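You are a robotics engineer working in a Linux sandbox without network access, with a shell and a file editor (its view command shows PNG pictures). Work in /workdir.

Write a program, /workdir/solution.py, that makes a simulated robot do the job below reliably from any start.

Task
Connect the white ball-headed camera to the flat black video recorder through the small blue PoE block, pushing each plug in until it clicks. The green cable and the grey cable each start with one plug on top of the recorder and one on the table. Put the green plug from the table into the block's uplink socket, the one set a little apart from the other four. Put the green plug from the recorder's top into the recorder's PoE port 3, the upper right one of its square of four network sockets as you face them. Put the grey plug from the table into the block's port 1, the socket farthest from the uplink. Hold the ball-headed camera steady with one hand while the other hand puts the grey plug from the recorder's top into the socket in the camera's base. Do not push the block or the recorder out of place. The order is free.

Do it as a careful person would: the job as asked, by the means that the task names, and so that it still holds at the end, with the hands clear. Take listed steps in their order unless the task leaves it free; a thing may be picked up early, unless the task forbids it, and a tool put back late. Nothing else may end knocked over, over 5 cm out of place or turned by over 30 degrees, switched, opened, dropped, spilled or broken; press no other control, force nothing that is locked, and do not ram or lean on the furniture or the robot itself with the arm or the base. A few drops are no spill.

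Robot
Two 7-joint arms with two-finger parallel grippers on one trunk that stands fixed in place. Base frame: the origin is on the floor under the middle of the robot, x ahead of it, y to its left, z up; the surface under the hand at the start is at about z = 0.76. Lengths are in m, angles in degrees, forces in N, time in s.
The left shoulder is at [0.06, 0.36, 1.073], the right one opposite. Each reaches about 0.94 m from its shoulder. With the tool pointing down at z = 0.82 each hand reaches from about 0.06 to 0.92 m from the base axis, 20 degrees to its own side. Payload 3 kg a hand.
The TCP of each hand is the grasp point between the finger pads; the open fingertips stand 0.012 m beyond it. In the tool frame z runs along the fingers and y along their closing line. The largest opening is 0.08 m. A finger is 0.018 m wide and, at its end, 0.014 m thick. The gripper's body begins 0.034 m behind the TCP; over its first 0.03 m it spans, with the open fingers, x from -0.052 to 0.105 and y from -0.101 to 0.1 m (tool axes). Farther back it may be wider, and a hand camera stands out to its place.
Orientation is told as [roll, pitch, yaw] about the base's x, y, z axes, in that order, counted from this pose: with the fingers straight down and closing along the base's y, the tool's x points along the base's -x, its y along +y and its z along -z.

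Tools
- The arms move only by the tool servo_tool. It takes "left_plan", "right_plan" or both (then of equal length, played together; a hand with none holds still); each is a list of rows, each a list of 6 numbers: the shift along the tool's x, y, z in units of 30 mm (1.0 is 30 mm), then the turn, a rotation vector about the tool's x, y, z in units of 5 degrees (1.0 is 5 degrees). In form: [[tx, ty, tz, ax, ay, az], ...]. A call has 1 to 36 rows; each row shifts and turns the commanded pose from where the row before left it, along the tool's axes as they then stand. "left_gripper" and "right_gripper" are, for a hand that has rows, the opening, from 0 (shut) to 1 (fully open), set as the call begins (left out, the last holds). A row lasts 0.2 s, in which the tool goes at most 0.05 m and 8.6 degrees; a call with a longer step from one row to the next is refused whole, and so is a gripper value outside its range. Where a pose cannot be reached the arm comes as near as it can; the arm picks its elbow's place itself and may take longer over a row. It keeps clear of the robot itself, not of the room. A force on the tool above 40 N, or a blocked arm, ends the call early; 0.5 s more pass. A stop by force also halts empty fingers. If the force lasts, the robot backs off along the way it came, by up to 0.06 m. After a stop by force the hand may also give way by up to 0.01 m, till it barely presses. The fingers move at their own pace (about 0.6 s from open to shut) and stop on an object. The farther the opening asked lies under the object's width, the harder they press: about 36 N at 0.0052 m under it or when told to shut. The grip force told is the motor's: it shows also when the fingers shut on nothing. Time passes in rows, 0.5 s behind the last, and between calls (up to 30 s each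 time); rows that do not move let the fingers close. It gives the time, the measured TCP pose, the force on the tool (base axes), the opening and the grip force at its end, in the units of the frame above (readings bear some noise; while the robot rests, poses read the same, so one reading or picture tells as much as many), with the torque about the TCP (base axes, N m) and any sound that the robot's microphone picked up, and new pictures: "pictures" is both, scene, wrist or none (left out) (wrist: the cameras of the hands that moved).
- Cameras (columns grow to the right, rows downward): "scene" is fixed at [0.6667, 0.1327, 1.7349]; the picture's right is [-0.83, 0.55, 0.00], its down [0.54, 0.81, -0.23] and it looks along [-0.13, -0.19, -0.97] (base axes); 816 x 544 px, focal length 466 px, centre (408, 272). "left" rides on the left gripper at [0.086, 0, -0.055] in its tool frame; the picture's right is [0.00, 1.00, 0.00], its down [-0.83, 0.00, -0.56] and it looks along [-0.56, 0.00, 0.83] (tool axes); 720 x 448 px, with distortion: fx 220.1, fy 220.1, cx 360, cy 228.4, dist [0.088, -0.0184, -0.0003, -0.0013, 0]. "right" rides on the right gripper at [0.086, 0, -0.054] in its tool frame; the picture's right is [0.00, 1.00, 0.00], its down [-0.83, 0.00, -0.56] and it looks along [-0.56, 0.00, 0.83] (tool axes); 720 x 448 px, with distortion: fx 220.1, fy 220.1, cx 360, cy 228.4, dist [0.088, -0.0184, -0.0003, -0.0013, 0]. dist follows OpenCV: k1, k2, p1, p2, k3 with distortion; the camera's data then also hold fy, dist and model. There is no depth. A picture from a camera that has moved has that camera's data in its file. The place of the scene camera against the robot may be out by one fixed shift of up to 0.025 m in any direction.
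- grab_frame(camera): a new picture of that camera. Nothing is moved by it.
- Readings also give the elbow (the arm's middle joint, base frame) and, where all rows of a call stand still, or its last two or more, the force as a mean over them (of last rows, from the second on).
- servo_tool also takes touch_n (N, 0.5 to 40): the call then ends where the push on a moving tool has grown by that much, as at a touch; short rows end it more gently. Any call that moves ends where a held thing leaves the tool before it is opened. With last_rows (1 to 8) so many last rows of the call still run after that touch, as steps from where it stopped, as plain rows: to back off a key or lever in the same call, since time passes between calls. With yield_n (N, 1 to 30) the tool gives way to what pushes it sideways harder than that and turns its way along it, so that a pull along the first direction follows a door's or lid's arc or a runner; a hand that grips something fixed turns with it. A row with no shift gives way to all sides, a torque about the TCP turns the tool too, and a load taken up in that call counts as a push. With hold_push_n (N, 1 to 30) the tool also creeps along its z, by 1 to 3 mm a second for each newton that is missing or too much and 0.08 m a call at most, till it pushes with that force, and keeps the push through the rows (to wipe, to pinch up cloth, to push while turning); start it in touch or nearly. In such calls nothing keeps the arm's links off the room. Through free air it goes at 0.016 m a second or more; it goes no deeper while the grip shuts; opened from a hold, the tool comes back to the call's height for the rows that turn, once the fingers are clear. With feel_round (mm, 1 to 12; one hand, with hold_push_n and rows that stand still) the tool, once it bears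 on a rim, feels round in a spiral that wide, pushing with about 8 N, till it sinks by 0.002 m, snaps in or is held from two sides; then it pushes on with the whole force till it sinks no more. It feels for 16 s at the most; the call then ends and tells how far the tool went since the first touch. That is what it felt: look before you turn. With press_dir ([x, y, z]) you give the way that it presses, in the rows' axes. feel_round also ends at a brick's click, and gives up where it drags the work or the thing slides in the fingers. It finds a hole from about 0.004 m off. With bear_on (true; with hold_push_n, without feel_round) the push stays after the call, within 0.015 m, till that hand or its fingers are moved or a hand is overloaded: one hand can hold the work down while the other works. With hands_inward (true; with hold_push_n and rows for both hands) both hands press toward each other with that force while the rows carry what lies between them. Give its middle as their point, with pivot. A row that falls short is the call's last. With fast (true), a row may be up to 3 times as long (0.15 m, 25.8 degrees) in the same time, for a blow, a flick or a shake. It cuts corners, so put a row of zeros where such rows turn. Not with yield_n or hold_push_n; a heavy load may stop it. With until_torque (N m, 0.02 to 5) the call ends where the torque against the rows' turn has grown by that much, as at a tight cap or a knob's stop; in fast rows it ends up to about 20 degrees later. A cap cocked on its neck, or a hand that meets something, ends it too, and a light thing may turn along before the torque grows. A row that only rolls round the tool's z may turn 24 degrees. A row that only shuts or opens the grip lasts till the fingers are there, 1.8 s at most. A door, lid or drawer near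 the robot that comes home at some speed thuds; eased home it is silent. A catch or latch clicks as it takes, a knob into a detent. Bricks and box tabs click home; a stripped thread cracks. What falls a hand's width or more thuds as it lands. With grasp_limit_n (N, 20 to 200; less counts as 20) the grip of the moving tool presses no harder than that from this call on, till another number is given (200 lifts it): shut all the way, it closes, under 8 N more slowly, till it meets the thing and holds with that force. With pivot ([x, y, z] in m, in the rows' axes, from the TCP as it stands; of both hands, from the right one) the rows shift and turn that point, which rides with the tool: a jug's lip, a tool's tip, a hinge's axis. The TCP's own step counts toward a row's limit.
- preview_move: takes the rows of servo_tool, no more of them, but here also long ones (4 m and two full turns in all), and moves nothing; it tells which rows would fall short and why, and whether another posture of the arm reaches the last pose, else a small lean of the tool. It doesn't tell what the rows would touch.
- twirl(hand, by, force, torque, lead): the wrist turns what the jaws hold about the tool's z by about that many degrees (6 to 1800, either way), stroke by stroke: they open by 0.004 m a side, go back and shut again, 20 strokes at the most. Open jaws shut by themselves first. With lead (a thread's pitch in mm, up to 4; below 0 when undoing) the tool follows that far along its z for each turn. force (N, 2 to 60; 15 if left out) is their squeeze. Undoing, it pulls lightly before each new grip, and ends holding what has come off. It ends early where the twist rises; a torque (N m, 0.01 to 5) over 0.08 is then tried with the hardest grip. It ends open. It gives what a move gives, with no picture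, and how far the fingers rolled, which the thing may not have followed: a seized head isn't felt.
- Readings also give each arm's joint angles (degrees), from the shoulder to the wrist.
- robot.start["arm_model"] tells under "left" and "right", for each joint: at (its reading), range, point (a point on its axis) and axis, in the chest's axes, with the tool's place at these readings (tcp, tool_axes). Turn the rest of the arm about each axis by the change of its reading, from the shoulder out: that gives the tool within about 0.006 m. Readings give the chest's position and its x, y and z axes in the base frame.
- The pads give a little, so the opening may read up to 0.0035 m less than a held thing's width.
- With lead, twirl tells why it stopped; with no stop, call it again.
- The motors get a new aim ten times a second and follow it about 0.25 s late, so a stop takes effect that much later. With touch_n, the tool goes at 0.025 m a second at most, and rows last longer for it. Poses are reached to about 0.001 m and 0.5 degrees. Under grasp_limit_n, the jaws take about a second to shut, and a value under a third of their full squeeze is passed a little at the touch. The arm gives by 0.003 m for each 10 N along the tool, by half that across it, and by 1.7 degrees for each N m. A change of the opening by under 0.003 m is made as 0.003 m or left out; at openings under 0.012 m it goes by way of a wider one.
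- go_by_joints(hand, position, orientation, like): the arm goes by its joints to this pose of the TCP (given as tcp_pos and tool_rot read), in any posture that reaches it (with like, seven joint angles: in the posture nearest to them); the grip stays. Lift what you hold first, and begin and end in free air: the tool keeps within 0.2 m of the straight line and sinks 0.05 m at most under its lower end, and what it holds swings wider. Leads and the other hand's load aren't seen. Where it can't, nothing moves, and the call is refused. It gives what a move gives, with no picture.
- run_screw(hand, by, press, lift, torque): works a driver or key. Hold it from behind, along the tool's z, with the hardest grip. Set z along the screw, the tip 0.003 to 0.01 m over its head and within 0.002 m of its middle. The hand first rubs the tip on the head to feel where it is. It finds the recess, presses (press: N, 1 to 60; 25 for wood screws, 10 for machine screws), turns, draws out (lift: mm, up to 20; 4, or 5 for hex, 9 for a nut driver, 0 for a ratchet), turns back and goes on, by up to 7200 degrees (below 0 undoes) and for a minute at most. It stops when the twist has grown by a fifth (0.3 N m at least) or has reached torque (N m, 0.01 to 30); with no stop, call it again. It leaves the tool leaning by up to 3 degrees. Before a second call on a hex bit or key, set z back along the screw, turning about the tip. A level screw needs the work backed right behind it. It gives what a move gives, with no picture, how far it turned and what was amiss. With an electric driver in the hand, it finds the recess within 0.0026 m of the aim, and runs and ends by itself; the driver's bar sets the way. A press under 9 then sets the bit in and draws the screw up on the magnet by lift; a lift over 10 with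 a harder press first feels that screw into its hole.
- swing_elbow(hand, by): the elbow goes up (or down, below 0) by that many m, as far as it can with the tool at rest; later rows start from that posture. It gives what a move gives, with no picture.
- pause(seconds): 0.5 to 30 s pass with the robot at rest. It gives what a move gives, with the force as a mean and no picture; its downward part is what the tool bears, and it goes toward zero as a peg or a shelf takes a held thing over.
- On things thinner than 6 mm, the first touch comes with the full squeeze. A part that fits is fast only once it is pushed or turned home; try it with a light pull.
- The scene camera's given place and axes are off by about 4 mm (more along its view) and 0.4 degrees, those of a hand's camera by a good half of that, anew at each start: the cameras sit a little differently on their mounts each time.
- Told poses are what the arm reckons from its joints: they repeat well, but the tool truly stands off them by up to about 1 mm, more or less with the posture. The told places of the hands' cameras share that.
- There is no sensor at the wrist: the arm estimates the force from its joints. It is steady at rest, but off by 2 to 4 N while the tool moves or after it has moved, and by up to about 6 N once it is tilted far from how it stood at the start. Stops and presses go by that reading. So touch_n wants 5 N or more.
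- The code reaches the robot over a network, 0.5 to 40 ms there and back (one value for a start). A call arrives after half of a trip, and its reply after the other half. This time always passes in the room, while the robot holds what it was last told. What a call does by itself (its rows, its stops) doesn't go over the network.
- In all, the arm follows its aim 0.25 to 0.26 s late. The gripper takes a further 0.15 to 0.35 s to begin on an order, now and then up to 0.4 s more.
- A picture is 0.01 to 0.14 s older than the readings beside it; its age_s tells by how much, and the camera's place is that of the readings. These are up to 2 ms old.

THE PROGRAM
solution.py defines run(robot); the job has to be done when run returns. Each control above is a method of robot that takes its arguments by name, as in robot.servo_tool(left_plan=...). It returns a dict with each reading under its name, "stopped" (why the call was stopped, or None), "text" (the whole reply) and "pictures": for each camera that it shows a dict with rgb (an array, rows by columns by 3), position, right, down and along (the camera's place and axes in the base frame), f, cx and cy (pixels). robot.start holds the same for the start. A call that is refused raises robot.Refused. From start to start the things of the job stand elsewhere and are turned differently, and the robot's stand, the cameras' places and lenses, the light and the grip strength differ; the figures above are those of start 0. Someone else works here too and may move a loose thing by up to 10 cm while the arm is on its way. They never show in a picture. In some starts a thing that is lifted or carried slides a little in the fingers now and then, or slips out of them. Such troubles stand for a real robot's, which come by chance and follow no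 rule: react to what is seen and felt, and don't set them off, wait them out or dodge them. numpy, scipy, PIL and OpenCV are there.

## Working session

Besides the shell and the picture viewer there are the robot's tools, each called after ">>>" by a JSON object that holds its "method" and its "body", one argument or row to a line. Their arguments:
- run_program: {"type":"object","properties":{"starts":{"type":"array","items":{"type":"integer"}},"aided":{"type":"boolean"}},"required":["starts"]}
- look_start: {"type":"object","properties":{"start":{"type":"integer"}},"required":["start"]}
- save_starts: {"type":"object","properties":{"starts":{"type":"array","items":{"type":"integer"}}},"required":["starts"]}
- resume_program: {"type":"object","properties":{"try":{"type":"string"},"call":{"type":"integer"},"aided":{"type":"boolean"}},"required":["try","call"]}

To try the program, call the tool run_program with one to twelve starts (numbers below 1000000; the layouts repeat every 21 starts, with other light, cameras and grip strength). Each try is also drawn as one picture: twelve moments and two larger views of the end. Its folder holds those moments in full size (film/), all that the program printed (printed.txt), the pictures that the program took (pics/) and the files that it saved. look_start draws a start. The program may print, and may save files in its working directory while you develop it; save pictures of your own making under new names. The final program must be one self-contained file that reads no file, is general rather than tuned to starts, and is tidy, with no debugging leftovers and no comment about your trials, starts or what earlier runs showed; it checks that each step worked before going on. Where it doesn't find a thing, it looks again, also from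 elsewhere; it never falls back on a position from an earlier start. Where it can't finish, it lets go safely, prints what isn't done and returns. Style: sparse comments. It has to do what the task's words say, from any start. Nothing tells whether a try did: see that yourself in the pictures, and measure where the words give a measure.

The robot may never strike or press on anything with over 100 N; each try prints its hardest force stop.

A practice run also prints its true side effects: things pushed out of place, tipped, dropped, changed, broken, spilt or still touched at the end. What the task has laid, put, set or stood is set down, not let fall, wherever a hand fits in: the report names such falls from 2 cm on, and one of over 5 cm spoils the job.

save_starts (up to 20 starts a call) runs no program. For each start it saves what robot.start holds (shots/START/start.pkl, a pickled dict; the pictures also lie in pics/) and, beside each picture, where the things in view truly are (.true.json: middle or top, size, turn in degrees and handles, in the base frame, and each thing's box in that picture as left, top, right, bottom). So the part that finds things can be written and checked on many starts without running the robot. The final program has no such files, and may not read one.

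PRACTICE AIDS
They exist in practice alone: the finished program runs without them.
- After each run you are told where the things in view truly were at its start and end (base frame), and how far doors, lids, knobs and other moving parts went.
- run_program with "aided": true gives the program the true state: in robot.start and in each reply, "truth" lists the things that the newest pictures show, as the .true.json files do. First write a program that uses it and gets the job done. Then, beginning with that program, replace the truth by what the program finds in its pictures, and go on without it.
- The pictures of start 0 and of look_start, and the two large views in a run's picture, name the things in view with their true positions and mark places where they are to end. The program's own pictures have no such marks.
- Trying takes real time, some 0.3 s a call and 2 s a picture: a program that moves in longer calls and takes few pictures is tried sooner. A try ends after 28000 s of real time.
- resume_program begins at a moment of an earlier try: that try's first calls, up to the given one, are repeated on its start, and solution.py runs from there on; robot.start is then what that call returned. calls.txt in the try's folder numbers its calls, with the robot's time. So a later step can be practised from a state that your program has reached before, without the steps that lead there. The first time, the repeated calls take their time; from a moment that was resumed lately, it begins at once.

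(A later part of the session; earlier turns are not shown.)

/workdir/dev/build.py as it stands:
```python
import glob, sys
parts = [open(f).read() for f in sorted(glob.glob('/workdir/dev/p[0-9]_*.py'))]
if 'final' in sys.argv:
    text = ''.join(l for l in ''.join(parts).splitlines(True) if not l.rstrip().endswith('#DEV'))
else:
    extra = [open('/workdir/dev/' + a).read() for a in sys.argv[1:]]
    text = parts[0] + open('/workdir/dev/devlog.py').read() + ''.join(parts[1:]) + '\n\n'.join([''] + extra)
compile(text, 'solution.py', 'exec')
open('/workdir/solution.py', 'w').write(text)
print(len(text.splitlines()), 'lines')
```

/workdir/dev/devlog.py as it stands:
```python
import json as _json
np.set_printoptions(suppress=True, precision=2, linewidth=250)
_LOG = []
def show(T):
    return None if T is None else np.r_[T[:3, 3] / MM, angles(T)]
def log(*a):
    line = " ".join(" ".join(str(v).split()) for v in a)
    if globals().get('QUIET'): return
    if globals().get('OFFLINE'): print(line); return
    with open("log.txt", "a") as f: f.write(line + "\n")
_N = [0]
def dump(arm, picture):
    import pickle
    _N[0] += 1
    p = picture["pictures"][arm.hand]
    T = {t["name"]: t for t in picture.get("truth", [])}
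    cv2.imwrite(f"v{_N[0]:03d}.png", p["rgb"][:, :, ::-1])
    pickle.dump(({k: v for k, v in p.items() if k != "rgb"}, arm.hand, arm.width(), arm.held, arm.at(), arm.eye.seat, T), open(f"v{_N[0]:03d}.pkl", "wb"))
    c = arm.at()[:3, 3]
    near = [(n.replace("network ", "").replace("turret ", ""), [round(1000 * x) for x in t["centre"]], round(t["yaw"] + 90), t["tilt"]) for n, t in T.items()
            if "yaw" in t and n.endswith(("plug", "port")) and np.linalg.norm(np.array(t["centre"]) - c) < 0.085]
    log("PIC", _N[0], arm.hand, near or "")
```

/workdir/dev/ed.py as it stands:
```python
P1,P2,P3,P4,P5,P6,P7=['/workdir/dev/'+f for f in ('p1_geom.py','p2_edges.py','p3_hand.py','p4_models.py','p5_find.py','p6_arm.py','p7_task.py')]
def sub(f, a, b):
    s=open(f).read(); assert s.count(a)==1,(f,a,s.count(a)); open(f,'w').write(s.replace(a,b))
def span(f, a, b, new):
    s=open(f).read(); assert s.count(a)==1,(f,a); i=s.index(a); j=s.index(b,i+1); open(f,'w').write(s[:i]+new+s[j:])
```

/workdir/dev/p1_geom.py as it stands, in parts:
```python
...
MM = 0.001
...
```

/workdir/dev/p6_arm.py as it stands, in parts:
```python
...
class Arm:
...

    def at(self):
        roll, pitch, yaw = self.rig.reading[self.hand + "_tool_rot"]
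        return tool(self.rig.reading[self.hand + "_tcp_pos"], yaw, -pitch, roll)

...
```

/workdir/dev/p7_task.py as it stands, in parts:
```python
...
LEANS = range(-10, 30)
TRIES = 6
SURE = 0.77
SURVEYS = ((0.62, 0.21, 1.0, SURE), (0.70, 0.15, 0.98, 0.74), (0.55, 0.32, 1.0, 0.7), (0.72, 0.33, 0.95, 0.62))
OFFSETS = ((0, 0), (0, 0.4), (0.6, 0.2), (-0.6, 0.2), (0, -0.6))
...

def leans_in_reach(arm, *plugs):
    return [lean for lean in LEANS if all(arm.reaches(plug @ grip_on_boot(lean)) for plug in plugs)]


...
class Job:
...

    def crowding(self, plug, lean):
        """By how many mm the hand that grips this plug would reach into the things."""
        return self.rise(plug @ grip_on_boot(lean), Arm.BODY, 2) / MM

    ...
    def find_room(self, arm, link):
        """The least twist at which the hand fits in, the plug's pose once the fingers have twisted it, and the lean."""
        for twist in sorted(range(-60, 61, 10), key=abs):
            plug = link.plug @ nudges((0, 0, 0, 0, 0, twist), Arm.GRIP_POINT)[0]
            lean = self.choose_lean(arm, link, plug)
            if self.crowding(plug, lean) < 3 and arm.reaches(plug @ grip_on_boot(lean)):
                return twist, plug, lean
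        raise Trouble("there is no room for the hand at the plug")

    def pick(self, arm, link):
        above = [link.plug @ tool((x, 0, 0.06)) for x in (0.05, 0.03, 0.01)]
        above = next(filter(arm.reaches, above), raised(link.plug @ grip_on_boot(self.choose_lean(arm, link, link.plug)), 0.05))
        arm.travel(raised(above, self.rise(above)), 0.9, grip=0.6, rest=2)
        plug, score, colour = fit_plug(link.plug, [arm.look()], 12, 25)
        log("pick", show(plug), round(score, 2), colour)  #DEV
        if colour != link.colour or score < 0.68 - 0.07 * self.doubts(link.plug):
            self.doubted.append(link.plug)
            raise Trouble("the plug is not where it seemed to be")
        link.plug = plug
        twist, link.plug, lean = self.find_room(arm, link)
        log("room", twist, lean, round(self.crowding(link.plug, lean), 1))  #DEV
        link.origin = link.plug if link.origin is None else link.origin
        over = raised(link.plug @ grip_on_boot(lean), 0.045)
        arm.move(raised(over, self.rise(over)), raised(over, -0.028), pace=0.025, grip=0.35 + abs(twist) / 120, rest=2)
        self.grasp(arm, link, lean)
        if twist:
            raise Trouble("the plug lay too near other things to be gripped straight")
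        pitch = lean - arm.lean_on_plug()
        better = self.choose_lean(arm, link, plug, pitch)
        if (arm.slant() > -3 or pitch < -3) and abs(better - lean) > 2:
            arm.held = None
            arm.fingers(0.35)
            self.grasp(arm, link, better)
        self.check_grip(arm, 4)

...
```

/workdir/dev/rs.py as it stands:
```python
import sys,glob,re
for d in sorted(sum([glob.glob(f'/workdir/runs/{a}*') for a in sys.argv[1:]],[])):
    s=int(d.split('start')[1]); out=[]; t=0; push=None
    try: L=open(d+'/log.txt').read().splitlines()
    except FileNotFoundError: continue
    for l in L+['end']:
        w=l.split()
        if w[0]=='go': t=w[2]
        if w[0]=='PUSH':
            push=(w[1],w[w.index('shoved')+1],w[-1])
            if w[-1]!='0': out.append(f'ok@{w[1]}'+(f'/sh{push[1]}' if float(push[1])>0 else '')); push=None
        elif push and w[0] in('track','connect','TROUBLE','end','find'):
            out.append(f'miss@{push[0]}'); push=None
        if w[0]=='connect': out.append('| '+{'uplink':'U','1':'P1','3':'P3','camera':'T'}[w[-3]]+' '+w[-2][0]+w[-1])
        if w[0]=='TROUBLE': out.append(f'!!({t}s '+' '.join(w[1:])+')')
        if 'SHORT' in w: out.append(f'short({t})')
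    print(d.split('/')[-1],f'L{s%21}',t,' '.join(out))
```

>>> {"method": "run_program", "body": {
  "starts": [1,10,12,15,9],
  "aided": true
}}

```text
start 1: the program ran to its end; ended at 413 s after 204 calls; force stops 0; side effects: none; picture: runs/021_start1/film.png
truly, at the start (base frame, m): second green network plug middle [0.72, 0.13, 0.765], turned -90.0 degrees; poe block uplink port middle [0.843, 0.159, 0.774], turned -90.0 degrees; first green network plug middle [0.691, -0.356, 0.813], turned -55.0 degrees; third poe port middle [0.625, -0.294, 0.791], turned -55.0 degrees; second grey network plug middle [0.69, 0.24, 0.765], turned -90.0 degrees; first poe block port middle [0.843, 0.249, 0.774], turned -90.0 degrees; turret camera middle [0.604, -0.022, 0.776], turned 85.0 degrees; first grey network plug middle [0.67, -0.23, 0.812], turned -91.0 degrees; recorder poe adapter lead middle [0.541, 0.317, 0.765]; camera adapter lead middle [0.588, 0.32, 0.771]; grey network cable middle [0.593, -0.192, 0.78]; first grey network plug latch middle [0.683, -0.23, 0.817], turned to -0.0 degrees (shut 0.0, open 8.0); recorder poe power plug middle [0.5, 0.36, 0.765], turned 180.0 degrees; first green network plug latch middle [0.702, -0.348, 0.819], turned to -0.0 degrees (shut 0.0, open 8.0); turret camera head middle [0.597, -0.021, 0.817], turned to -0.0 degrees (shut 0.0, open 60.0); second grey network plug latch middle [0.704, 0.24, 0.77], turned to -0.0 degrees (shut 0.0, open 8.0)
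truly, at the end (base frame, m): second green network plug middle [0.827, 0.158, 0.773], turned -91.0 degrees; poe block uplink port middle [0.845, 0.158, 0.774], turned -91.0 degrees; first green network plug middle [0.61, -0.304, 0.79], turned -55.0 degrees; third poe port middle [0.625, -0.294, 0.791], turned -55.0 degrees; second grey network plug middle [0.828, 0.248, 0.773], turned -91.0 degrees; first poe block port middle [0.846, 0.248, 0.774], turned -91.0 degrees; turret camera middle [0.603, -0.022, 0.776], turned 85.0 degrees; first grey network plug middle [0.665, -0.028, 0.77], turned 85.0 degrees; first left outlet switch middle [0.536, 0.49, 0.801], turned to 12.0 degrees (shut -12.0, open 12.0); recorder poe adapter middle [0.58, 0.474, 0.809], turned -90.0 degrees; recorder poe power plug middle [0.5, 0.36, 0.765], turned 180.0 degrees; recorder poe adapter lead middle [0.541, 0.317, 0.765]; camera adapter lead middle [0.588, 0.32, 0.771]; second left outlet switch middle [0.676, 0.49, 0.801], turned to 12.0 degrees (shut -12.0, open 12.0); camera power plug middle [0.67, 0.34, 0.765], turned 180.0 degrees; camera adapter middle [0.72, 0.478, 0.805], turned -90.0 degrees
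truly, parts that move: first grey network plug latch turns from 0 (shut) to 8 (open) degrees: -0 at the start, -0 to 0.1 on the way, -0 at the end; first green network plug latch turns from 0 (shut) to 8 (open) degrees: -0 at the start, -0 to -0 on the way, -0 at the end; turret camera head turns from 0 (shut) to 60 (open) degrees: -0 at the start, -0 to 0.4 on the way, 0.3 at the end; second grey network plug latch turns from 0 (shut) to 8 (open) degrees: -0 at the start, -0 to -0 on the way, -0 at the end; second green network plug latch turns from 0 (shut) to 8 (open) degrees: -0 at the start, -0 to -0 on the way, -0 at the end; first blue network plug latch turns from 0 (shut) to 8 (open) degrees: -0 at the start, -0 to -0 on the way, -0 at the end; second blue network plug latch turns from 0 (shut) to 8 (open) degrees: -0 at the start, -0 to -0 on the way, -0 at the end; second left outlet switch turns from -12 (shut) to 12 (open) degrees: 12 at the start, 12 to 12 on the way, 12 at the end
Trouble with the green plug from the recorder in its port 3: the plug slipped out of the fingers.
Trouble with the grey plug from the recorder in the camera: the plug slipped out of the fingers.
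Trouble with the green plug from the recorder in its port 3: the plug sits badly in the fingers.
Trouble with the grey plug from the recorder in the camera: the plug sits badly in the fingers.

start 10: the program ran to its end; ended at 363 s after 183 calls; force stops 0; side effects: none; picture: runs/021_start10/film.png
truly, at the start (base frame, m): second green network plug middle [0.72, 0.23, 0.765], turned -90.0 degrees; poe block uplink port middle [0.843, 0.259, 0.774], turned -90.0 degrees; first green network plug middle [0.692, -0.256, 0.813], turned -55.0 degrees; second grey network plug middle [0.69, 0.34, 0.765], turned -90.0 degrees; first poe block port middle [0.843, 0.349, 0.774], turned -90.0 degrees; turret camera middle [0.635, 0.084, 0.776], turned -81.0 degrees; first grey network plug middle [0.67, -0.13, 0.812], turned -90.0 degrees; turret camera network port middle [0.591, 0.077, 0.771], turned -81.0 degrees; first grey network plug latch middle [0.684, -0.13, 0.816], turned to -0.0 degrees (shut 0.0, open 8.0); first green network plug latch middle [0.702, -0.248, 0.819], turned to -0.0 degrees (shut 0.0, open 8.0); green network cable middle [0.762, -0.08, 0.789]; video recorder middle [0.804, -0.226, 0.783], turned -55.0 degrees; grey network cable middle [0.559, -0.095, 0.769]; alarm input terminal block middle [0.743, -0.393, 0.791], turned -55.0 degrees; recorder poe adapter lead middle [0.541, 0.417, 0.765]; turret camera head middle [0.642, 0.085, 0.817], turned to -0.0 degrees (shut 0.0, open 60.0)
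truly, at the end (base frame, m): second green network plug middle [0.829, 0.259, 0.773], turned -90.0 degrees; first green network plug middle [0.611, -0.204, 0.79], turned -55.0 degrees; third poe port middle [0.625, -0.194, 0.791], turned -55.0 degrees; second grey network plug middle [0.829, 0.349, 0.773], turned -90.0 degrees; turret camera middle [0.635, 0.084, 0.776], turned -81.0 degrees; first grey network plug middle [0.574, 0.074, 0.77], turned -81.0 degrees; turret camera network port middle [0.591, 0.077, 0.771], turned -81.0 degrees; recorder poe power plug middle [0.5, 0.46, 0.765], turned 180.0 degrees; recorder poe adapter lead middle [0.541, 0.417, 0.765]; camera adapter lead middle [0.585, 0.427, 0.771]; recorder poe adapter middle [0.58, 0.574, 0.809], turned -90.0 degrees; first left outlet switch middle [0.536, 0.59, 0.801], turned to 12.0 degrees (shut -12.0, open 12.0); camera power plug middle [0.67, 0.44, 0.766], turned 180.0 degrees; second left outlet switch middle [0.676, 0.59, 0.801], turned to 12.0 degrees (shut -12.0, open 12.0); alarm input terminal block middle [0.743, -0.393, 0.791], turned -55.0 degrees; camera adapter middle [0.72, 0.578, 0.805], turned -90.0 degrees
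truly, parts that move: first grey network plug latch turns from 0 (shut) to 8 (open) degrees: -0 at the start, -0 to 5.5 on the way, -0 at the end; first green network plug latch turns from 0 (shut) to 8 (open) degrees: -0 at the start, -0 to -0 on the way, -0 at the end; turret camera head turns from 0 (shut) to 60 (open) degrees: -0 at the start, -0.1 to 0.1 on the way, 0.1 at the end; second green network plug latch turns from 0 (shut) to 8 (open) degrees: -0 at the start, -0 to 2.2 on the way, -0 at the end; second grey network plug latch turns from 0 (shut) to 8 (open) degrees: -0 at the start, -0 to -0 on the way, -0 at the end; first blue network plug latch turns from 0 (shut) to 8 (open) degrees: -0 at the start, -0 to -0 on the way, -0 at the end; second blue network plug latch turns from 0 (shut) to 8 (open) degrees: -0 at the start, -0 to -0 on the way, -0 at the end; first left outlet switch turns from -12 (shut) to 12 (open) degrees: 12 at the start, 12 to 12 on the way, 12 at the end
Trouble with the green plug from the recorder in its port 3: the plug slipped out of the fingers.
Trouble with the grey plug from the recorder in the camera: the plug slipped out of the fingers.
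Trouble with the grey plug from the recorder in the camera: the plug lay too near other things to be gripped straight.

start 12: the program ran to its end; ended at 472 s after 234 calls; force stops 5, the hardest at 55 N; side effects: grey plug a was dropped, not set down; grey plug a was not pressed home; picture: runs/021_start12/film.png
truly, at the start (base frame, m): second green network plug middle [0.82, 0.18, 0.765], turned -90.0 degrees; poe block uplink port middle [0.943, 0.209, 0.774], turned -90.0 degrees; first green network plug middle [0.792, -0.306, 0.813], turned -55.0 degrees; third poe port middle [0.725, -0.244, 0.791], turned -55.0 degrees; second grey network plug middle [0.79, 0.29, 0.765], turned -90.0 degrees; first poe block port middle [0.943, 0.299, 0.774], turned -90.0 degrees; turret camera middle [0.71, 0.02, 0.776], turned -90.0 degrees; first grey network plug middle [0.77, -0.18, 0.812], turned -90.0 degrees; turret camera network port middle [0.666, 0.02, 0.771], turned -90.0 degrees; recorder poe adapter lead middle [0.641, 0.367, 0.765]; recorder poe power plug middle [0.6, 0.41, 0.765], turned 180.0 degrees; camera adapter lead middle [0.69, 0.373, 0.771]; turret camera head middle [0.717, 0.02, 0.817], turned to -0.0 degrees (shut 0.0, open 60.0); second grey network plug latch middle [0.804, 0.29, 0.77], turned to -0.0 degrees (shut 0.0, open 8.0); recorder poe adapter middle [0.68, 0.524, 0.809], turned -90.0 degrees; first left outlet switch middle [0.636, 0.54, 0.801], turned to 12.0 degrees (shut -12.0, open 12.0)
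truly, at the end (base frame, m): second green network plug middle [0.929, 0.209, 0.773], turned -91.0 degrees; poe block uplink port middle [0.946, 0.209, 0.774], turned -91.0 degrees; first green network plug middle [0.711, -0.254, 0.79], turned -55.0 degrees; third poe port middle [0.725, -0.244, 0.791], turned -55.0 degrees; second grey network plug middle [0.931, 0.299, 0.773], turned -91.0 degrees; first poe block port middle [0.948, 0.299, 0.774], turned -91.0 degrees; turret camera middle [0.71, 0.02, 0.776], turned -90.0 degrees; first grey network plug middle [0.767, -0.125, 0.767], turned -67.0 degrees; turret camera network port middle [0.666, 0.02, 0.771], turned -90.0 degrees; recorder poe power plug middle [0.6, 0.41, 0.765], turned 180.0 degrees; first left outlet switch middle [0.636, 0.54, 0.801], turned to 12.0 degrees (shut -12.0, open 12.0); recorder poe adapter lead middle [0.641, 0.367, 0.765]; recorder poe adapter middle [0.68, 0.524, 0.809], turned -90.0 degrees; camera adapter lead middle [0.69, 0.373, 0.771]; camera power plug middle [0.77, 0.39, 0.765], turned 180.0 degrees; second left outlet switch middle [0.776, 0.54, 0.801], turned to 12.0 degrees (shut -12.0, open 12.0)
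truly, parts that move: turret camera head turns from 0 (shut) to 60 (open) degrees: -0 at the start, -0 to -0 on the way, -0 at the end; second grey network plug latch turns from 0 (shut) to 8 (open) degrees: -0 at the start, -0 to -0 on the way, -0 at the end; first left outlet switch turns from -12 (shut) to 12 (open) degrees: 12 at the start, 12 to 12 on the way, 12 at the end; second green network plug latch turns from 0 (shut) to 8 (open) degrees: -0 at the start, -0 to -0 on the way, -0 at the end; first grey network plug latch turns from 0 (shut) to 8 (open) degrees: -0 at the start, -0 to -0 on the way, -0 at the end; first green network plug latch turns from 0 (shut) to 8 (open) degrees: -0 at the start, -0 to 5.6 on the way, -0 at the end; first blue network plug latch turns from 0 (shut) to 8 (open) degrees: -0 at the start, -0 to -0 on the way, -0 at the end; second blue network plug latch turns from 0 (shut) to 8 (open) degrees: -0 at the start, -0 to -0 on the way, -0 at the end
Trouble with the green plug from the recorder in its port 3: the plug slipped out of the fingers.
Trouble with the grey plug from the recorder in the camera: the plug slipped out of the fingers.
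Trouble with the green plug from the recorder in its port 3: the plug sits badly in the fingers.
Trouble with the grey plug from the recorder in the camera: the right hand was stopped on its way.
Trouble with the grey plug from the recorder in the camera: the right hand was stopped on its way.
Trouble with the grey plug from the recorder in the camera: the right hand was stopped on its way.
Trouble with the grey plug from the recorder in the camera: the right hand was stopped on its way.
Trouble with the grey plug from the recorder in the camera: the right hand was stopped on its way.
NOT done: the grey plug from the recorder in the camera

start 15: the program ran to its end; ended at 551 s after 228 calls; force stops 0; side effects: grey plug a was not pressed home; picture: runs/021_start15/film.png
truly, at the start (base frame, m): second green network plug middle [0.77, 0.28, 0.765], turned -90.0 degrees; poe block uplink port middle [0.893, 0.309, 0.774], turned -90.0 degrees; first green network plug middle [0.742, -0.206, 0.813], turned -55.0 degrees; third poe port middle [0.675, -0.144, 0.791], turned -55.0 degrees; second grey network plug middle [0.74, 0.39, 0.765], turned -90.0 degrees; first poe block port middle [0.893, 0.399, 0.774], turned -90.0 degrees; turret camera middle [0.66, 0.12, 0.776], turned -90.0 degrees; first grey network plug middle [0.72, -0.08, 0.812], turned -90.0 degrees; turret camera network port middle [0.616, 0.12, 0.771], turned -90.0 degrees; turret camera head middle [0.667, 0.12, 0.817], turned to -0.0 degrees (shut 0.0, open 60.0); recorder poe adapter lead middle [0.591, 0.467, 0.765]; grey network cable middle [0.67, 0.1, 0.768]; recorder poe power plug middle [0.55, 0.51, 0.765], turned 180.0 degrees; first green network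 plug latch middle [0.752, -0.198, 0.818], turned to -0.0 degrees (shut 0.0, open 8.0); camera adapter lead middle [0.64, 0.473, 0.771]; green network cable middle [0.809, -0.028, 0.79]
truly, at the end (base frame, m): second green network plug middle [0.877, 0.31, 0.773], turned -91.0 degrees; poe block uplink port middle [0.894, 0.309, 0.774], turned -91.0 degrees; first green network plug middle [0.661, -0.154, 0.79], turned -55.0 degrees; third poe port middle [0.675, -0.144, 0.791], turned -55.0 degrees; second grey network plug middle [0.878, 0.4, 0.773], turned -91.0 degrees; first poe block port middle [0.896, 0.399, 0.774], turned -91.0 degrees; turret camera middle [0.66, 0.12, 0.776], turned -90.0 degrees; first grey network plug middle [0.619, 0.09, 0.796], turned -34.0 degrees; turret camera network port middle [0.616, 0.12, 0.771], turned -90.0 degrees; recorder poe power plug middle [0.55, 0.51, 0.765], turned 180.0 degrees; recorder poe adapter lead middle [0.591, 0.467, 0.765]; camera adapter lead middle [0.64, 0.473, 0.771]; first left outlet switch middle [0.586, 0.64, 0.801], turned to 12.0 degrees (shut -12.0, open 12.0); recorder poe adapter middle [0.63, 0.624, 0.809], turned -90.0 degrees; camera lead splitter middle [0.405, -0.66, 0.765], turned -90.0 degrees; camera power lead middle [0.398, -0.681, 0.766]
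truly, parts that move: turret camera head turns from 0 (shut) to 60 (open) degrees: -0 at the start, -0 to -0 on the way, -0 at the end; first green network plug latch turns from 0 (shut) to 8 (open) degrees: -0 at the start, -0 to 5.8 on the way, -0 at the end; second grey network plug latch turns from 0 (shut) to 8 (open) degrees: -0 at the start, -0 to -0 on the way, -0 at the end; second blue network plug latch turns from 0 (shut) to 8 (open) degrees: -0 at the start, -0 to -0 on the way, -0 at the end; first grey network plug latch turns from 0 (shut) to 8 (open) degrees: -0 at the start, -0 to -0 on the way, -0 at the end; second green network plug latch turns from 0 (shut) to 8 (open) degrees: -0 at the start, -0 to -0 on the way, -0 at the end; first blue network plug latch turns from 0 (shut) to 8 (open) degrees: -0 at the start, -0 to -0 on the way, -0 at the end; first left outlet switch turns from -12 (shut) to 12 (open) degrees: 12 at the start, 12 to 12 on the way, 12 at the end
Trouble with the green plug from the recorder in its port 3: the plug slipped out of the fingers.
Trouble with the grey plug from the recorder in the camera: the plug slipped out of the fingers.
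Trouble with the grey plug from the recorder in the camera: the plug is not where it seemed to be.
Trouble with the grey plug from the recorder in the camera: the plug or its socket was not found.
Trouble with the grey plug from the recorder in the camera: the plug is not where it seemed to be.
Trouble with the grey plug from the recorder in the camera: the plug or its socket was not found.
Trouble with the grey plug from the recorder in the camera: the plug or its socket was not found.
NOT done: the grey plug from the recorder in the camera

start 9: the program ran to its end; ended at 384 s after 192 calls; force stops 0; side effects: none; picture: runs/021_start9/film.png
truly, at the start (base frame, m): second green network plug middle [0.77, 0.18, 0.765], turned -90.0 degrees; poe block uplink port middle [0.893, 0.209, 0.774], turned -90.0 degrees; first green network plug middle [0.742, -0.306, 0.813], turned -55.0 degrees; second grey network plug middle [0.74, 0.29, 0.765], turned -90.0 degrees; first poe block port middle [0.893, 0.299, 0.774], turned -90.0 degrees; turret camera middle [0.66, 0.02, 0.776], turned -90.0 degrees; first grey network plug middle [0.72, -0.18, 0.812], turned -90.0 degrees; turret camera network port middle [0.616, 0.02, 0.771], turned -90.0 degrees; recorder poe adapter lead middle [0.591, 0.367, 0.765]; camera adapter lead middle [0.64, 0.373, 0.771]; turret camera head middle [0.667, 0.02, 0.817], turned to -0.0 degrees (shut 0.0, open 60.0); recorder poe power plug middle [0.55, 0.41, 0.765], turned 180.0 degrees; first grey network plug latch middle [0.733, -0.18, 0.816], turned to -0.0 degrees (shut 0.0, open 8.0); camera power plug middle [0.72, 0.39, 0.765], turned 180.0 degrees; grey network cable middle [0.67, 0.0,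 0.768]; recorder poe adapter middle [0.63, 0.524, 0.809], turned -90.0 degrees
truly, at the end (base frame, m): second green network plug middle [0.876, 0.208, 0.773], turned -90.0 degrees; first green network plug middle [0.661, -0.254, 0.79], turned -55.0 degrees; third poe port middle [0.675, -0.244, 0.791], turned -55.0 degrees; second grey network plug middle [0.875, 0.298, 0.773], turned -90.0 degrees; first poe block port middle [0.893, 0.298, 0.774], turned -90.0 degrees; turret camera middle [0.66, 0.02, 0.776], turned -91.0 degrees; first grey network plug middle [0.598, 0.021, 0.77], turned -91.0 degrees; turret camera network port middle [0.616, 0.021, 0.771], turned -91.0 degrees; recorder poe power plug middle [0.55, 0.41, 0.765], turned 180.0 degrees; first left outlet switch middle [0.586, 0.54, 0.801], turned to 12.0 degrees (shut -12.0, open 12.0); recorder poe adapter middle [0.63, 0.524, 0.809], turned -90.0 degrees; recorder poe adapter lead middle [0.591, 0.367, 0.765]; camera adapter lead middle [0.64, 0.373, 0.771]; camera power plug middle [0.72, 0.39, 0.765], turned 180.0 degrees; second left outlet switch middle [0.726, 0.54, 0.801], turned to 12.0 degrees (shut -12.0, open 12.0); camera adapter middle [0.77, 0.528, 0.805], turned -90.0 degrees
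truly, parts that move: turret camera head turns from 0 (shut) to 60 (open) degrees: -0 at the start, -0 to 0.3 on the way, 0.3 at the end; first grey network plug latch turns from 0 (shut) to 8 (open) degrees: -0 at the start, -0 to 2.4 on the way, -0 at the end; first green network plug latch turns from 0 (shut) to 8 (open) degrees: -0 at the start, -0 to -0 on the way, -0 at the end; second grey network plug latch turns from 0 (shut) to 8 (open) degrees: -0 at the start, -0 to -0 on the way, -0 at the end; second green network plug latch turns from 0 (shut) to 8 (open) degrees: -0 at the start, -0 to -0 on the way, -0 at the end; first blue network plug latch turns from 0 (shut) to 8 (open) degrees: -0 at the start, -0 to -0 on the way, -0 at the end; second blue network plug latch turns from 0 (shut) to 8 (open) degrees: -0 at the start, -0 to -0 on the way, -0 at the end; second left outlet switch turns from -12 (shut) to 12 (open) degrees: 12 at the start, 12 to 12 on the way, 12 at the end
Trouble with the green plug from the recorder in its port 3: the plug slipped out of the fingers.
Trouble with the grey plug from the recorder in the camera: the plug slipped out of the fingers.
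Trouble with the grey plug from the recorder in the camera: the plug lay too near other things to be gripped straight.
```

```bash
cd /workdir; python3 dev/rs.py 021 | cut -c1-700; awk '/DROP/{n++} n>=2' runs/021_start12/log.txt | grep -v "^find\|^plug\|^PIC" | grep -A16 -m2 "connect.*camera" | cut -c1-230; echo; grep "^pick\|^room\|DROP" runs/021_start15/log.txt | tail -5
```

```text
021_start1 L1 412.9 | U l14 ok@14/sh1.6 | P1 l14 ok@14/sh3.4 | P3 r14 !!(128.7s the plug slipped out of the fingers) | T r20 !!(172.2s the plug slipped out of the fingers) | P3 r14 !!(217.4s the plug sits badly in the fingers) short(224.2) | T r-2 !!(260.0s the plug sits badly in the fingers) | P3 r14 ok@14 | T r20 ok@14
021_start10 L10 362.7 | U l14 ok@15/sh2.9 | P1 l14 ok@14 | P3 r14 !!(131.7s the plug slipped out of the fingers) | T r20 !!(170.8s the plug slipped out of the fingers) | P3 r14 ok@14 | T r29 !!(255.6s the plug lay too near other things to be gripped straight) | T r20 ok@15
021_start12 L12 472.4 | U l29 ok@14/sh2.5 | P1 l22 miss@4 ok@14 | P3 r14 !!(143.2s the plug slipped out of the fingers) | T r20 !!(180.6s the plug slipped out of the fingers) | P3 r14 !!(215.4s the plug sits badly in the fingers) | T r1 short(252.4) !!(252.4s the right hand was stopped on its way) | P3 r14 miss@8 miss@8 ok@16 | T r0 short(364.4) !!(364.4s the right hand was stopped on its way) | T r0 short(397.5) !!(397.5s the right hand was stopped on its way) | T r0 short(429.7) !!(429.7s the right hand was stopped on its way) | T r0 short(461.7) !!(461.7s the right hand was stopped on its way)
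021_start15 L15 550.8 | U l14 ok@14/sh2.3 | P1 l14 ok@14/sh0.5 | P3 r14 !!(131.9s the plug slipped out of the fingers) | T r20 !!(174.8s the plug slipped out of the fingers) | P3 r14 ok@16 | T r20 !!(299.2s the plug is not where it seemed to be) !!(350.8s the plug or its socket was not found) | T r20 !!(424.1s the plug is not where it seemed to be) !!(477.5s the plug or its socket was not found) !!(534.5s the plug or its socket was not found)
021_start9 L9 383.6 | U l14 ok@14/sh0.6 | P1 l14 ok@14/sh0.3 | P3 r14 !!(128.7s the plug slipped out of the fingers) | T r20 !!(168.9s the plug slipped out of the fingers) | P3 r14 ok@14 | T r29 !!(266.9s the plug lay too near other things to be gripped straight) | T r20 miss@8 ok@15
connect the grey plug from the recorder in the camera right 1
go left 246.5 [ 450. 420. 1000. 0. -0. 0.] err [0.2 0.2 0.2] 0.2 F [ 1.5 -0.4 0.1] 0.0798 0.1    
go right 250.5 [ 813.65 -104.11 832.9 23.72 -0. -0. ] err [-0.35 0.11 -0. ] 0.2 F [0.5 0. 0.6] 0.0477 0.1    
pick [ 767.58 -123.86 765.48 23.48 -0. -0. ] 0.91 grey
room 0 2 -0.0
go right 252.4 [ 763.08 -125.81 791.28 23.48 2. -0. ] err [ 0.22 0.31 29.42] 0.2 F [-2.7 -0.6 3.8] 0.0275 0.1 stopped in row 7 (right hand): the force on the tool passed its limit at 40 N (the readings are from after the stop); th
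TROUBLE the right hand was stopped on its way
go left 253.6 [ 450. 420. 1000. 0. -0. 0.] err [0.2 0.1 0.4] 0.2 F [-0.8 0.3 -0.2] 0.0798 0.0    ['stops so far: 1, the hardest at 40 N']
go right 254.9 [ 763.3 -125.5 820.7 23.6 1.8 -0. ] err [0.3 0. 0.1] 0.0 F [-0.3 0.3 0.7] 0.0246 0.4    ['stops so far: 1, the hardest at 40 N']
go right 256.4 [ 763.3 -125.5 870.7 23.6 1.8 -0. ] err [ 0.5 0.4 -0.4] 0.0 F [ 0.4 -0.6 -0.2] 0.0246 0.1    ['stops so far: 1, the hardest at 40 N']
go right 260.9 [ 450. -420. 1000. 0. -0. 0.] err [ 0.1 -0.3 -1.4] 0.4 F [-0.1 0.5 -0.1] 0.0246 0.0    ['stops so far: 1, the hardest at 40 N']
go left 264.2 [ 620. 210. 1000. 0. -8. 0.] err [-0.4 0. 1.7] 0.4 F [0.2 0.1 0.4] 0.0798 0.0    ['stops so far: 1, the hardest at 40 N']
go right 268.4 [ 620. -210. 1000. 0. -8. 0.] err [-0.2 -0.1 -0.6] 0.2 F [-0.9 -0.4 -0.7] 0.0796 0.0    ['stops so far: 1, the hardest at 40 N']
connect the green plug from the recorder in its port 3 right 14
go left 278.6 [ 450. 420. 1000. 0. -0. 0.] err [ 0.7 -0.2 -1. ] 0.2 F [ 0.1 -0.6 0.2] 0.0798 0.2    ['stops so far: 1, the hardest at 40 N']
go right 282.1 [ 838.4 -287.16 871.96 26.8 0. -0. ] err [ 0.6 -0.04 -0.06] 0.2 F [-0.8 -0.6 0.6] 0.0475 0.1    ['stops so far: 1, the hardest at 40 N']
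pick [ 793.39 -308.24 812.2 29.76 0. -0. ] 0.84 green
--
connect the grey plug from the recorder in the camera right 0
go left 358.2 [ 450. 420. 1000. 0. -0. 0.] err [ 0.6 -0.2 -0.6] 0.2 F [ 0.9 -1.1 0.7] 0.0798 0.0    ['stops so far: 1, the hardest at 40 N']
go right 362.2 [ 812.8 -104.64 832.43 23.69 -0. -0. ] err [-0.4 -0.06 -0.63] 0.1 F [ 1.1 -0.4 -0.1] 0.0477 0.1    ['stops so far: 1, the hardest at 40 N']
pick [ 767.37 -123.47 765.44 23.55 -0. 0. ] 0.91 grey
room 0 1 -0.0
go right 364.4 [ 763.05 -125.35 791.1 23.55 1. 0. ] err [ 1.45 -0.65 29. ] 1.0 F [-2.1 0. 5.8] 0.0275 0.0 stopped in row 8 (right hand): the force on the tool passed its limit at 53 N (the readings are from after the stop); the co
TROUBLE the right hand was stopped on its way
go left 365.5 [ 450. 420. 1000. 0. -0. 0.] err [ 0.4 -0.1 -0.5] 0.2 F [-0.7 -0.9 0.8] 0.0798 0.0    ['stops so far: 2, the hardest at 53 N']
go right 366.8 [ 764.5 -126. 820.1 23. 1. -0.8] err [0.3 0.1 0. ] 0.1 F [-1.6 -0.8 6.2] 0.0246 0.0    ['stops so far: 2, the hardest at 53 N']
go right 368.4 [ 764.5 -126. 870.1 23. 1. -0.8] err [ 0.3 0. -1.2] 0.2 F [0.5 0.2 0.5] 0.0246 0.1    ['stops so far: 2, the hardest at 53 N']
go right 372.9 [ 450. -420. 1000. 0. -0. 0.] err [-0.1 -0.4 -2.4] 0.2 F [1.4 0.9 0.6] 0.0246 0.0    ['stops so far: 2, the hardest at 53 N']
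go left 376.2 [ 620. 210. 1000. 0. -8. 0.] err [ 0.3 0.2 -0.3] 0.4 F [-0.1 0.1 -0.6] 0.0798 0.0    ['stops so far: 2, the hardest at 53 N']
go right 380.3 [ 620. -210. 1000. 0. -8. 0.] err [-0.1 -0.7 -1.9] 0.1 F [-1.3 -0.6 0.7] 0.0794 0.1    ['stops so far: 2, the hardest at 53 N']
connect the grey plug from the recorder in the camera right 0
go left 391.4 [ 450. 420. 1000. 0. -0. 0.] err [ 0.7 -0.4 0.1] 0.5 F [ 0.9 -1.7 0.3] 0.0798 0.0    ['stops so far: 2, the hardest at 53 N']
go right 395.4 [ 812.82 -104.44 832.75 23.69 -0. -0. ] err [0.48 1.04 0.85] 0.3 F [0.2 0.1 1.8] 0.0483 0.1    ['stops so far: 2, the hardest at 53 N']
pick [ 767.61 -123.7 765.28 23.66 -0. -0. ] 0.91 grey

DROP 0.86 [577.39 92.97 858.6 0.18 -0.07 -0.1 ]
pick [ 664. -176.86 765.22 50.92 -0. 0. ] 0.69 green
room 0 14 0.0
pick [595.52 50.77 764.94 64.81 -0. 0. ] 0.4 grey
pick [595.88 50.87 765.05 65.63 0. -0. ] 0.39 grey
```

```bash
cd /workdir; python3 - <<'EOF'
exec(open('/workdir/dev/ed.py').read())
sub(P6,'''    def at(self):''','''    @classmethod
    def hull(cls, opening):
        """Points on the body and on the outside of the fingers."""
        h = 40 * opening
        fingers = [(x, side * y, z) for x in (-9, 9) for side in (-1, 1) for y, z in ((h + 14, 12), (h + 26, -19))]
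        return np.vstack([cls.BODY, np.array(fingers) * MM])

    def at(self):''')
sub(P7,'''    def crowding(self, plug, lean):''','''    def crowding(self, plug, lean, opening=AJAR):''')
sub(P7,"Arm.BODY, 2)","Arm.hull(opening), 2)")
sub(P7,"self.crowding(plug, lean) < 3","self.crowding(plug, lean, opening_for(twist)) < 3")
sub(P7,"grip=0.35 + abs(twist) / 120","grip=opening_for(twist)")
sub(P7,"arm.fingers(0.35)","arm.fingers(AJAR)")
sub(P7,"TRIES = 6\n","TRIES = 6\nAJAR = 0.35\n")
sub(P7,"def leans_in_reach(",'''def opening_for(twist):
    return AJAR + abs(twist) / 120


def leans_in_reach(''')
EOF
awk '/connect.*port 3/{n++} n==3' runs/021_start12/log.txt | grep "^held\|^track\|^centre\|^PUSH\|^grip\|^grasp\|^pick" | head -42 | cut -c1-170
```

```text
pick [ 793.39 -308.24 812.2 29.76 0. -0. ] 0.84 green
grasp 14
held [-0.09 -0. 1.02 0.01 6.47 -0. ] nose [-0.23 0. 3.56] 0.74 1.0
grip 4 -3.7 4.7 -3.1
held [-0. -0.01 -0.02 0.02 0.02 -0. ] nose [-0. -0. -0.01] 0.73 1.0
held [-0. -0.02 -0.01 0.01 0.05 -0. ] nose [-0. -0.01 0.01] 0.73 1.0
track recorder [ 717.92 -249.52 792.04 35.06 0.1 0.11] 0.96 2
grip 4 -3.7 4.7 -3.1
held [-0. 0.03 0.04 0.01 0.05 -0. ] nose [-0. 0.03 0.06] 0.77 0.88
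track recorder [ 717.31 -249.94 792.77 35.16 0.06 0.12] 0.96 3
centre [ 0.23 -0.01] 1.0
grip 4 -3.6 4.7 -3.1
PUSH 4 nose [ 3.65 -0.62 -0.72] reached 3.7 lag 0.3 shoved 0.0 F [-0.36 0.01 0.8 ] 0
PUSH 8 nose [ 3.97 -0.92 -1.72] reached 4.0 lag 4.0 shoved 0.0 F [-12.94 2.64 2.81] 0
held [-0. -0.03 -0.01 -0. -0.19 -0. ] nose [-0. -0.03 -0.08] 0.74 1.0
held [-0. -0.01 0.01 0.01 -0.02 -0. ] nose [-0. -0.01 -0. ] 0.74 1.0
track recorder [ 718.07 -249.16 792.04 34.82 0.01 0.12] 0.92 2
grip 4 -3.8 4.7 -3.1
held [-0. 0.03 0.01 0.02 0.22 -0. ] nose [-0. 0.04 0.09] 0.77 0.88
track recorder [ 717.7 -249.42 792.44 35.1 0.02 0.15] 0.96 3
centre [-0.16 0.05] 1.0
grip 4 -3.6 4.7 -3.1
PUSH 4 nose [ 2.99 -0.07 -0.74] reached 3.0 lag 1.0 shoved 0.0 F [-3.77 1.07 2. ] 0
PUSH 8 nose [ 3.26 -0.23 -1.38] reached 3.3 lag 4.7 shoved 0.0 F [-15.38 3.86 4.2 ] 0
held [-0. -0.03 -0.02 -0. -0.15 -0. ] nose [-0. -0.03 -0.08] 0.73 1.0
held [-0. -0. -0. 0. 0.01 -0. ] nose [-0. -0. 0.] 0.74 1.0
track recorder [ 717.63 -249.48 792.59 35.07 0.06 0.1 ] 1.0 2
grip 4 -3.7 4.7 -3.1
held [-0. 0.03 0.02 0.02 0.14 -0. ] nose [-0. 0.04 0.08] 0.77 0.88
track recorder [ 717.65 -249.47 792.6 35.07 0.07 0.04] 1.0 3
centre [-0.16 -0.07] 1.0
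grip 4 -3.6 4.7 -3.1
PUSH 4 nose [ 3.41 0.35 -1.54] reached 3.4 lag 0.6 shoved 0.0 F [-4.05 0.15 0.3 ] 0
PUSH 8 nose [ 8.12 0.35 -1.94] reached 8.1 lag -0.1 shoved 0.0 F [-0.02 0.5 -2.3 ] 0
PUSH 14 nose [14.34 0.5 -2.15] reached 14.3 lag -0.3 shoved 0.0 F [-1.03 0.11 -1.9 ] 0
PUSH 15 nose [14.34 0.5 -2.15] reached 14.3 lag 0.7 shoved 0.0 F [-0.77 0.29 -1.8 ] 0
PUSH 16 nose [15.28 0.23 -2.25] reached 15.3 lag 0.7 shoved 0.0 F [-0.79 -0.43 -4.3 ] 1
pick [ 767.37 -123.47 765.44 23.55 -0. 0. ] 0.91 grey
pick [ 767.61 -123.7 765.28 23.66 -0. -0. ] 0.91 grey
pick [ 767.42 -123.77 765.35 23.58 -0. 0. ] 0.91 grey
pick [ 767.47 -123.57 765.36 23.56 -0. -0. ] 0.91 grey
```

```bash
cd /workdir; python3 dev/build.py; cp dev/p*.py dev/bak/
```

```text
1123 lines
```

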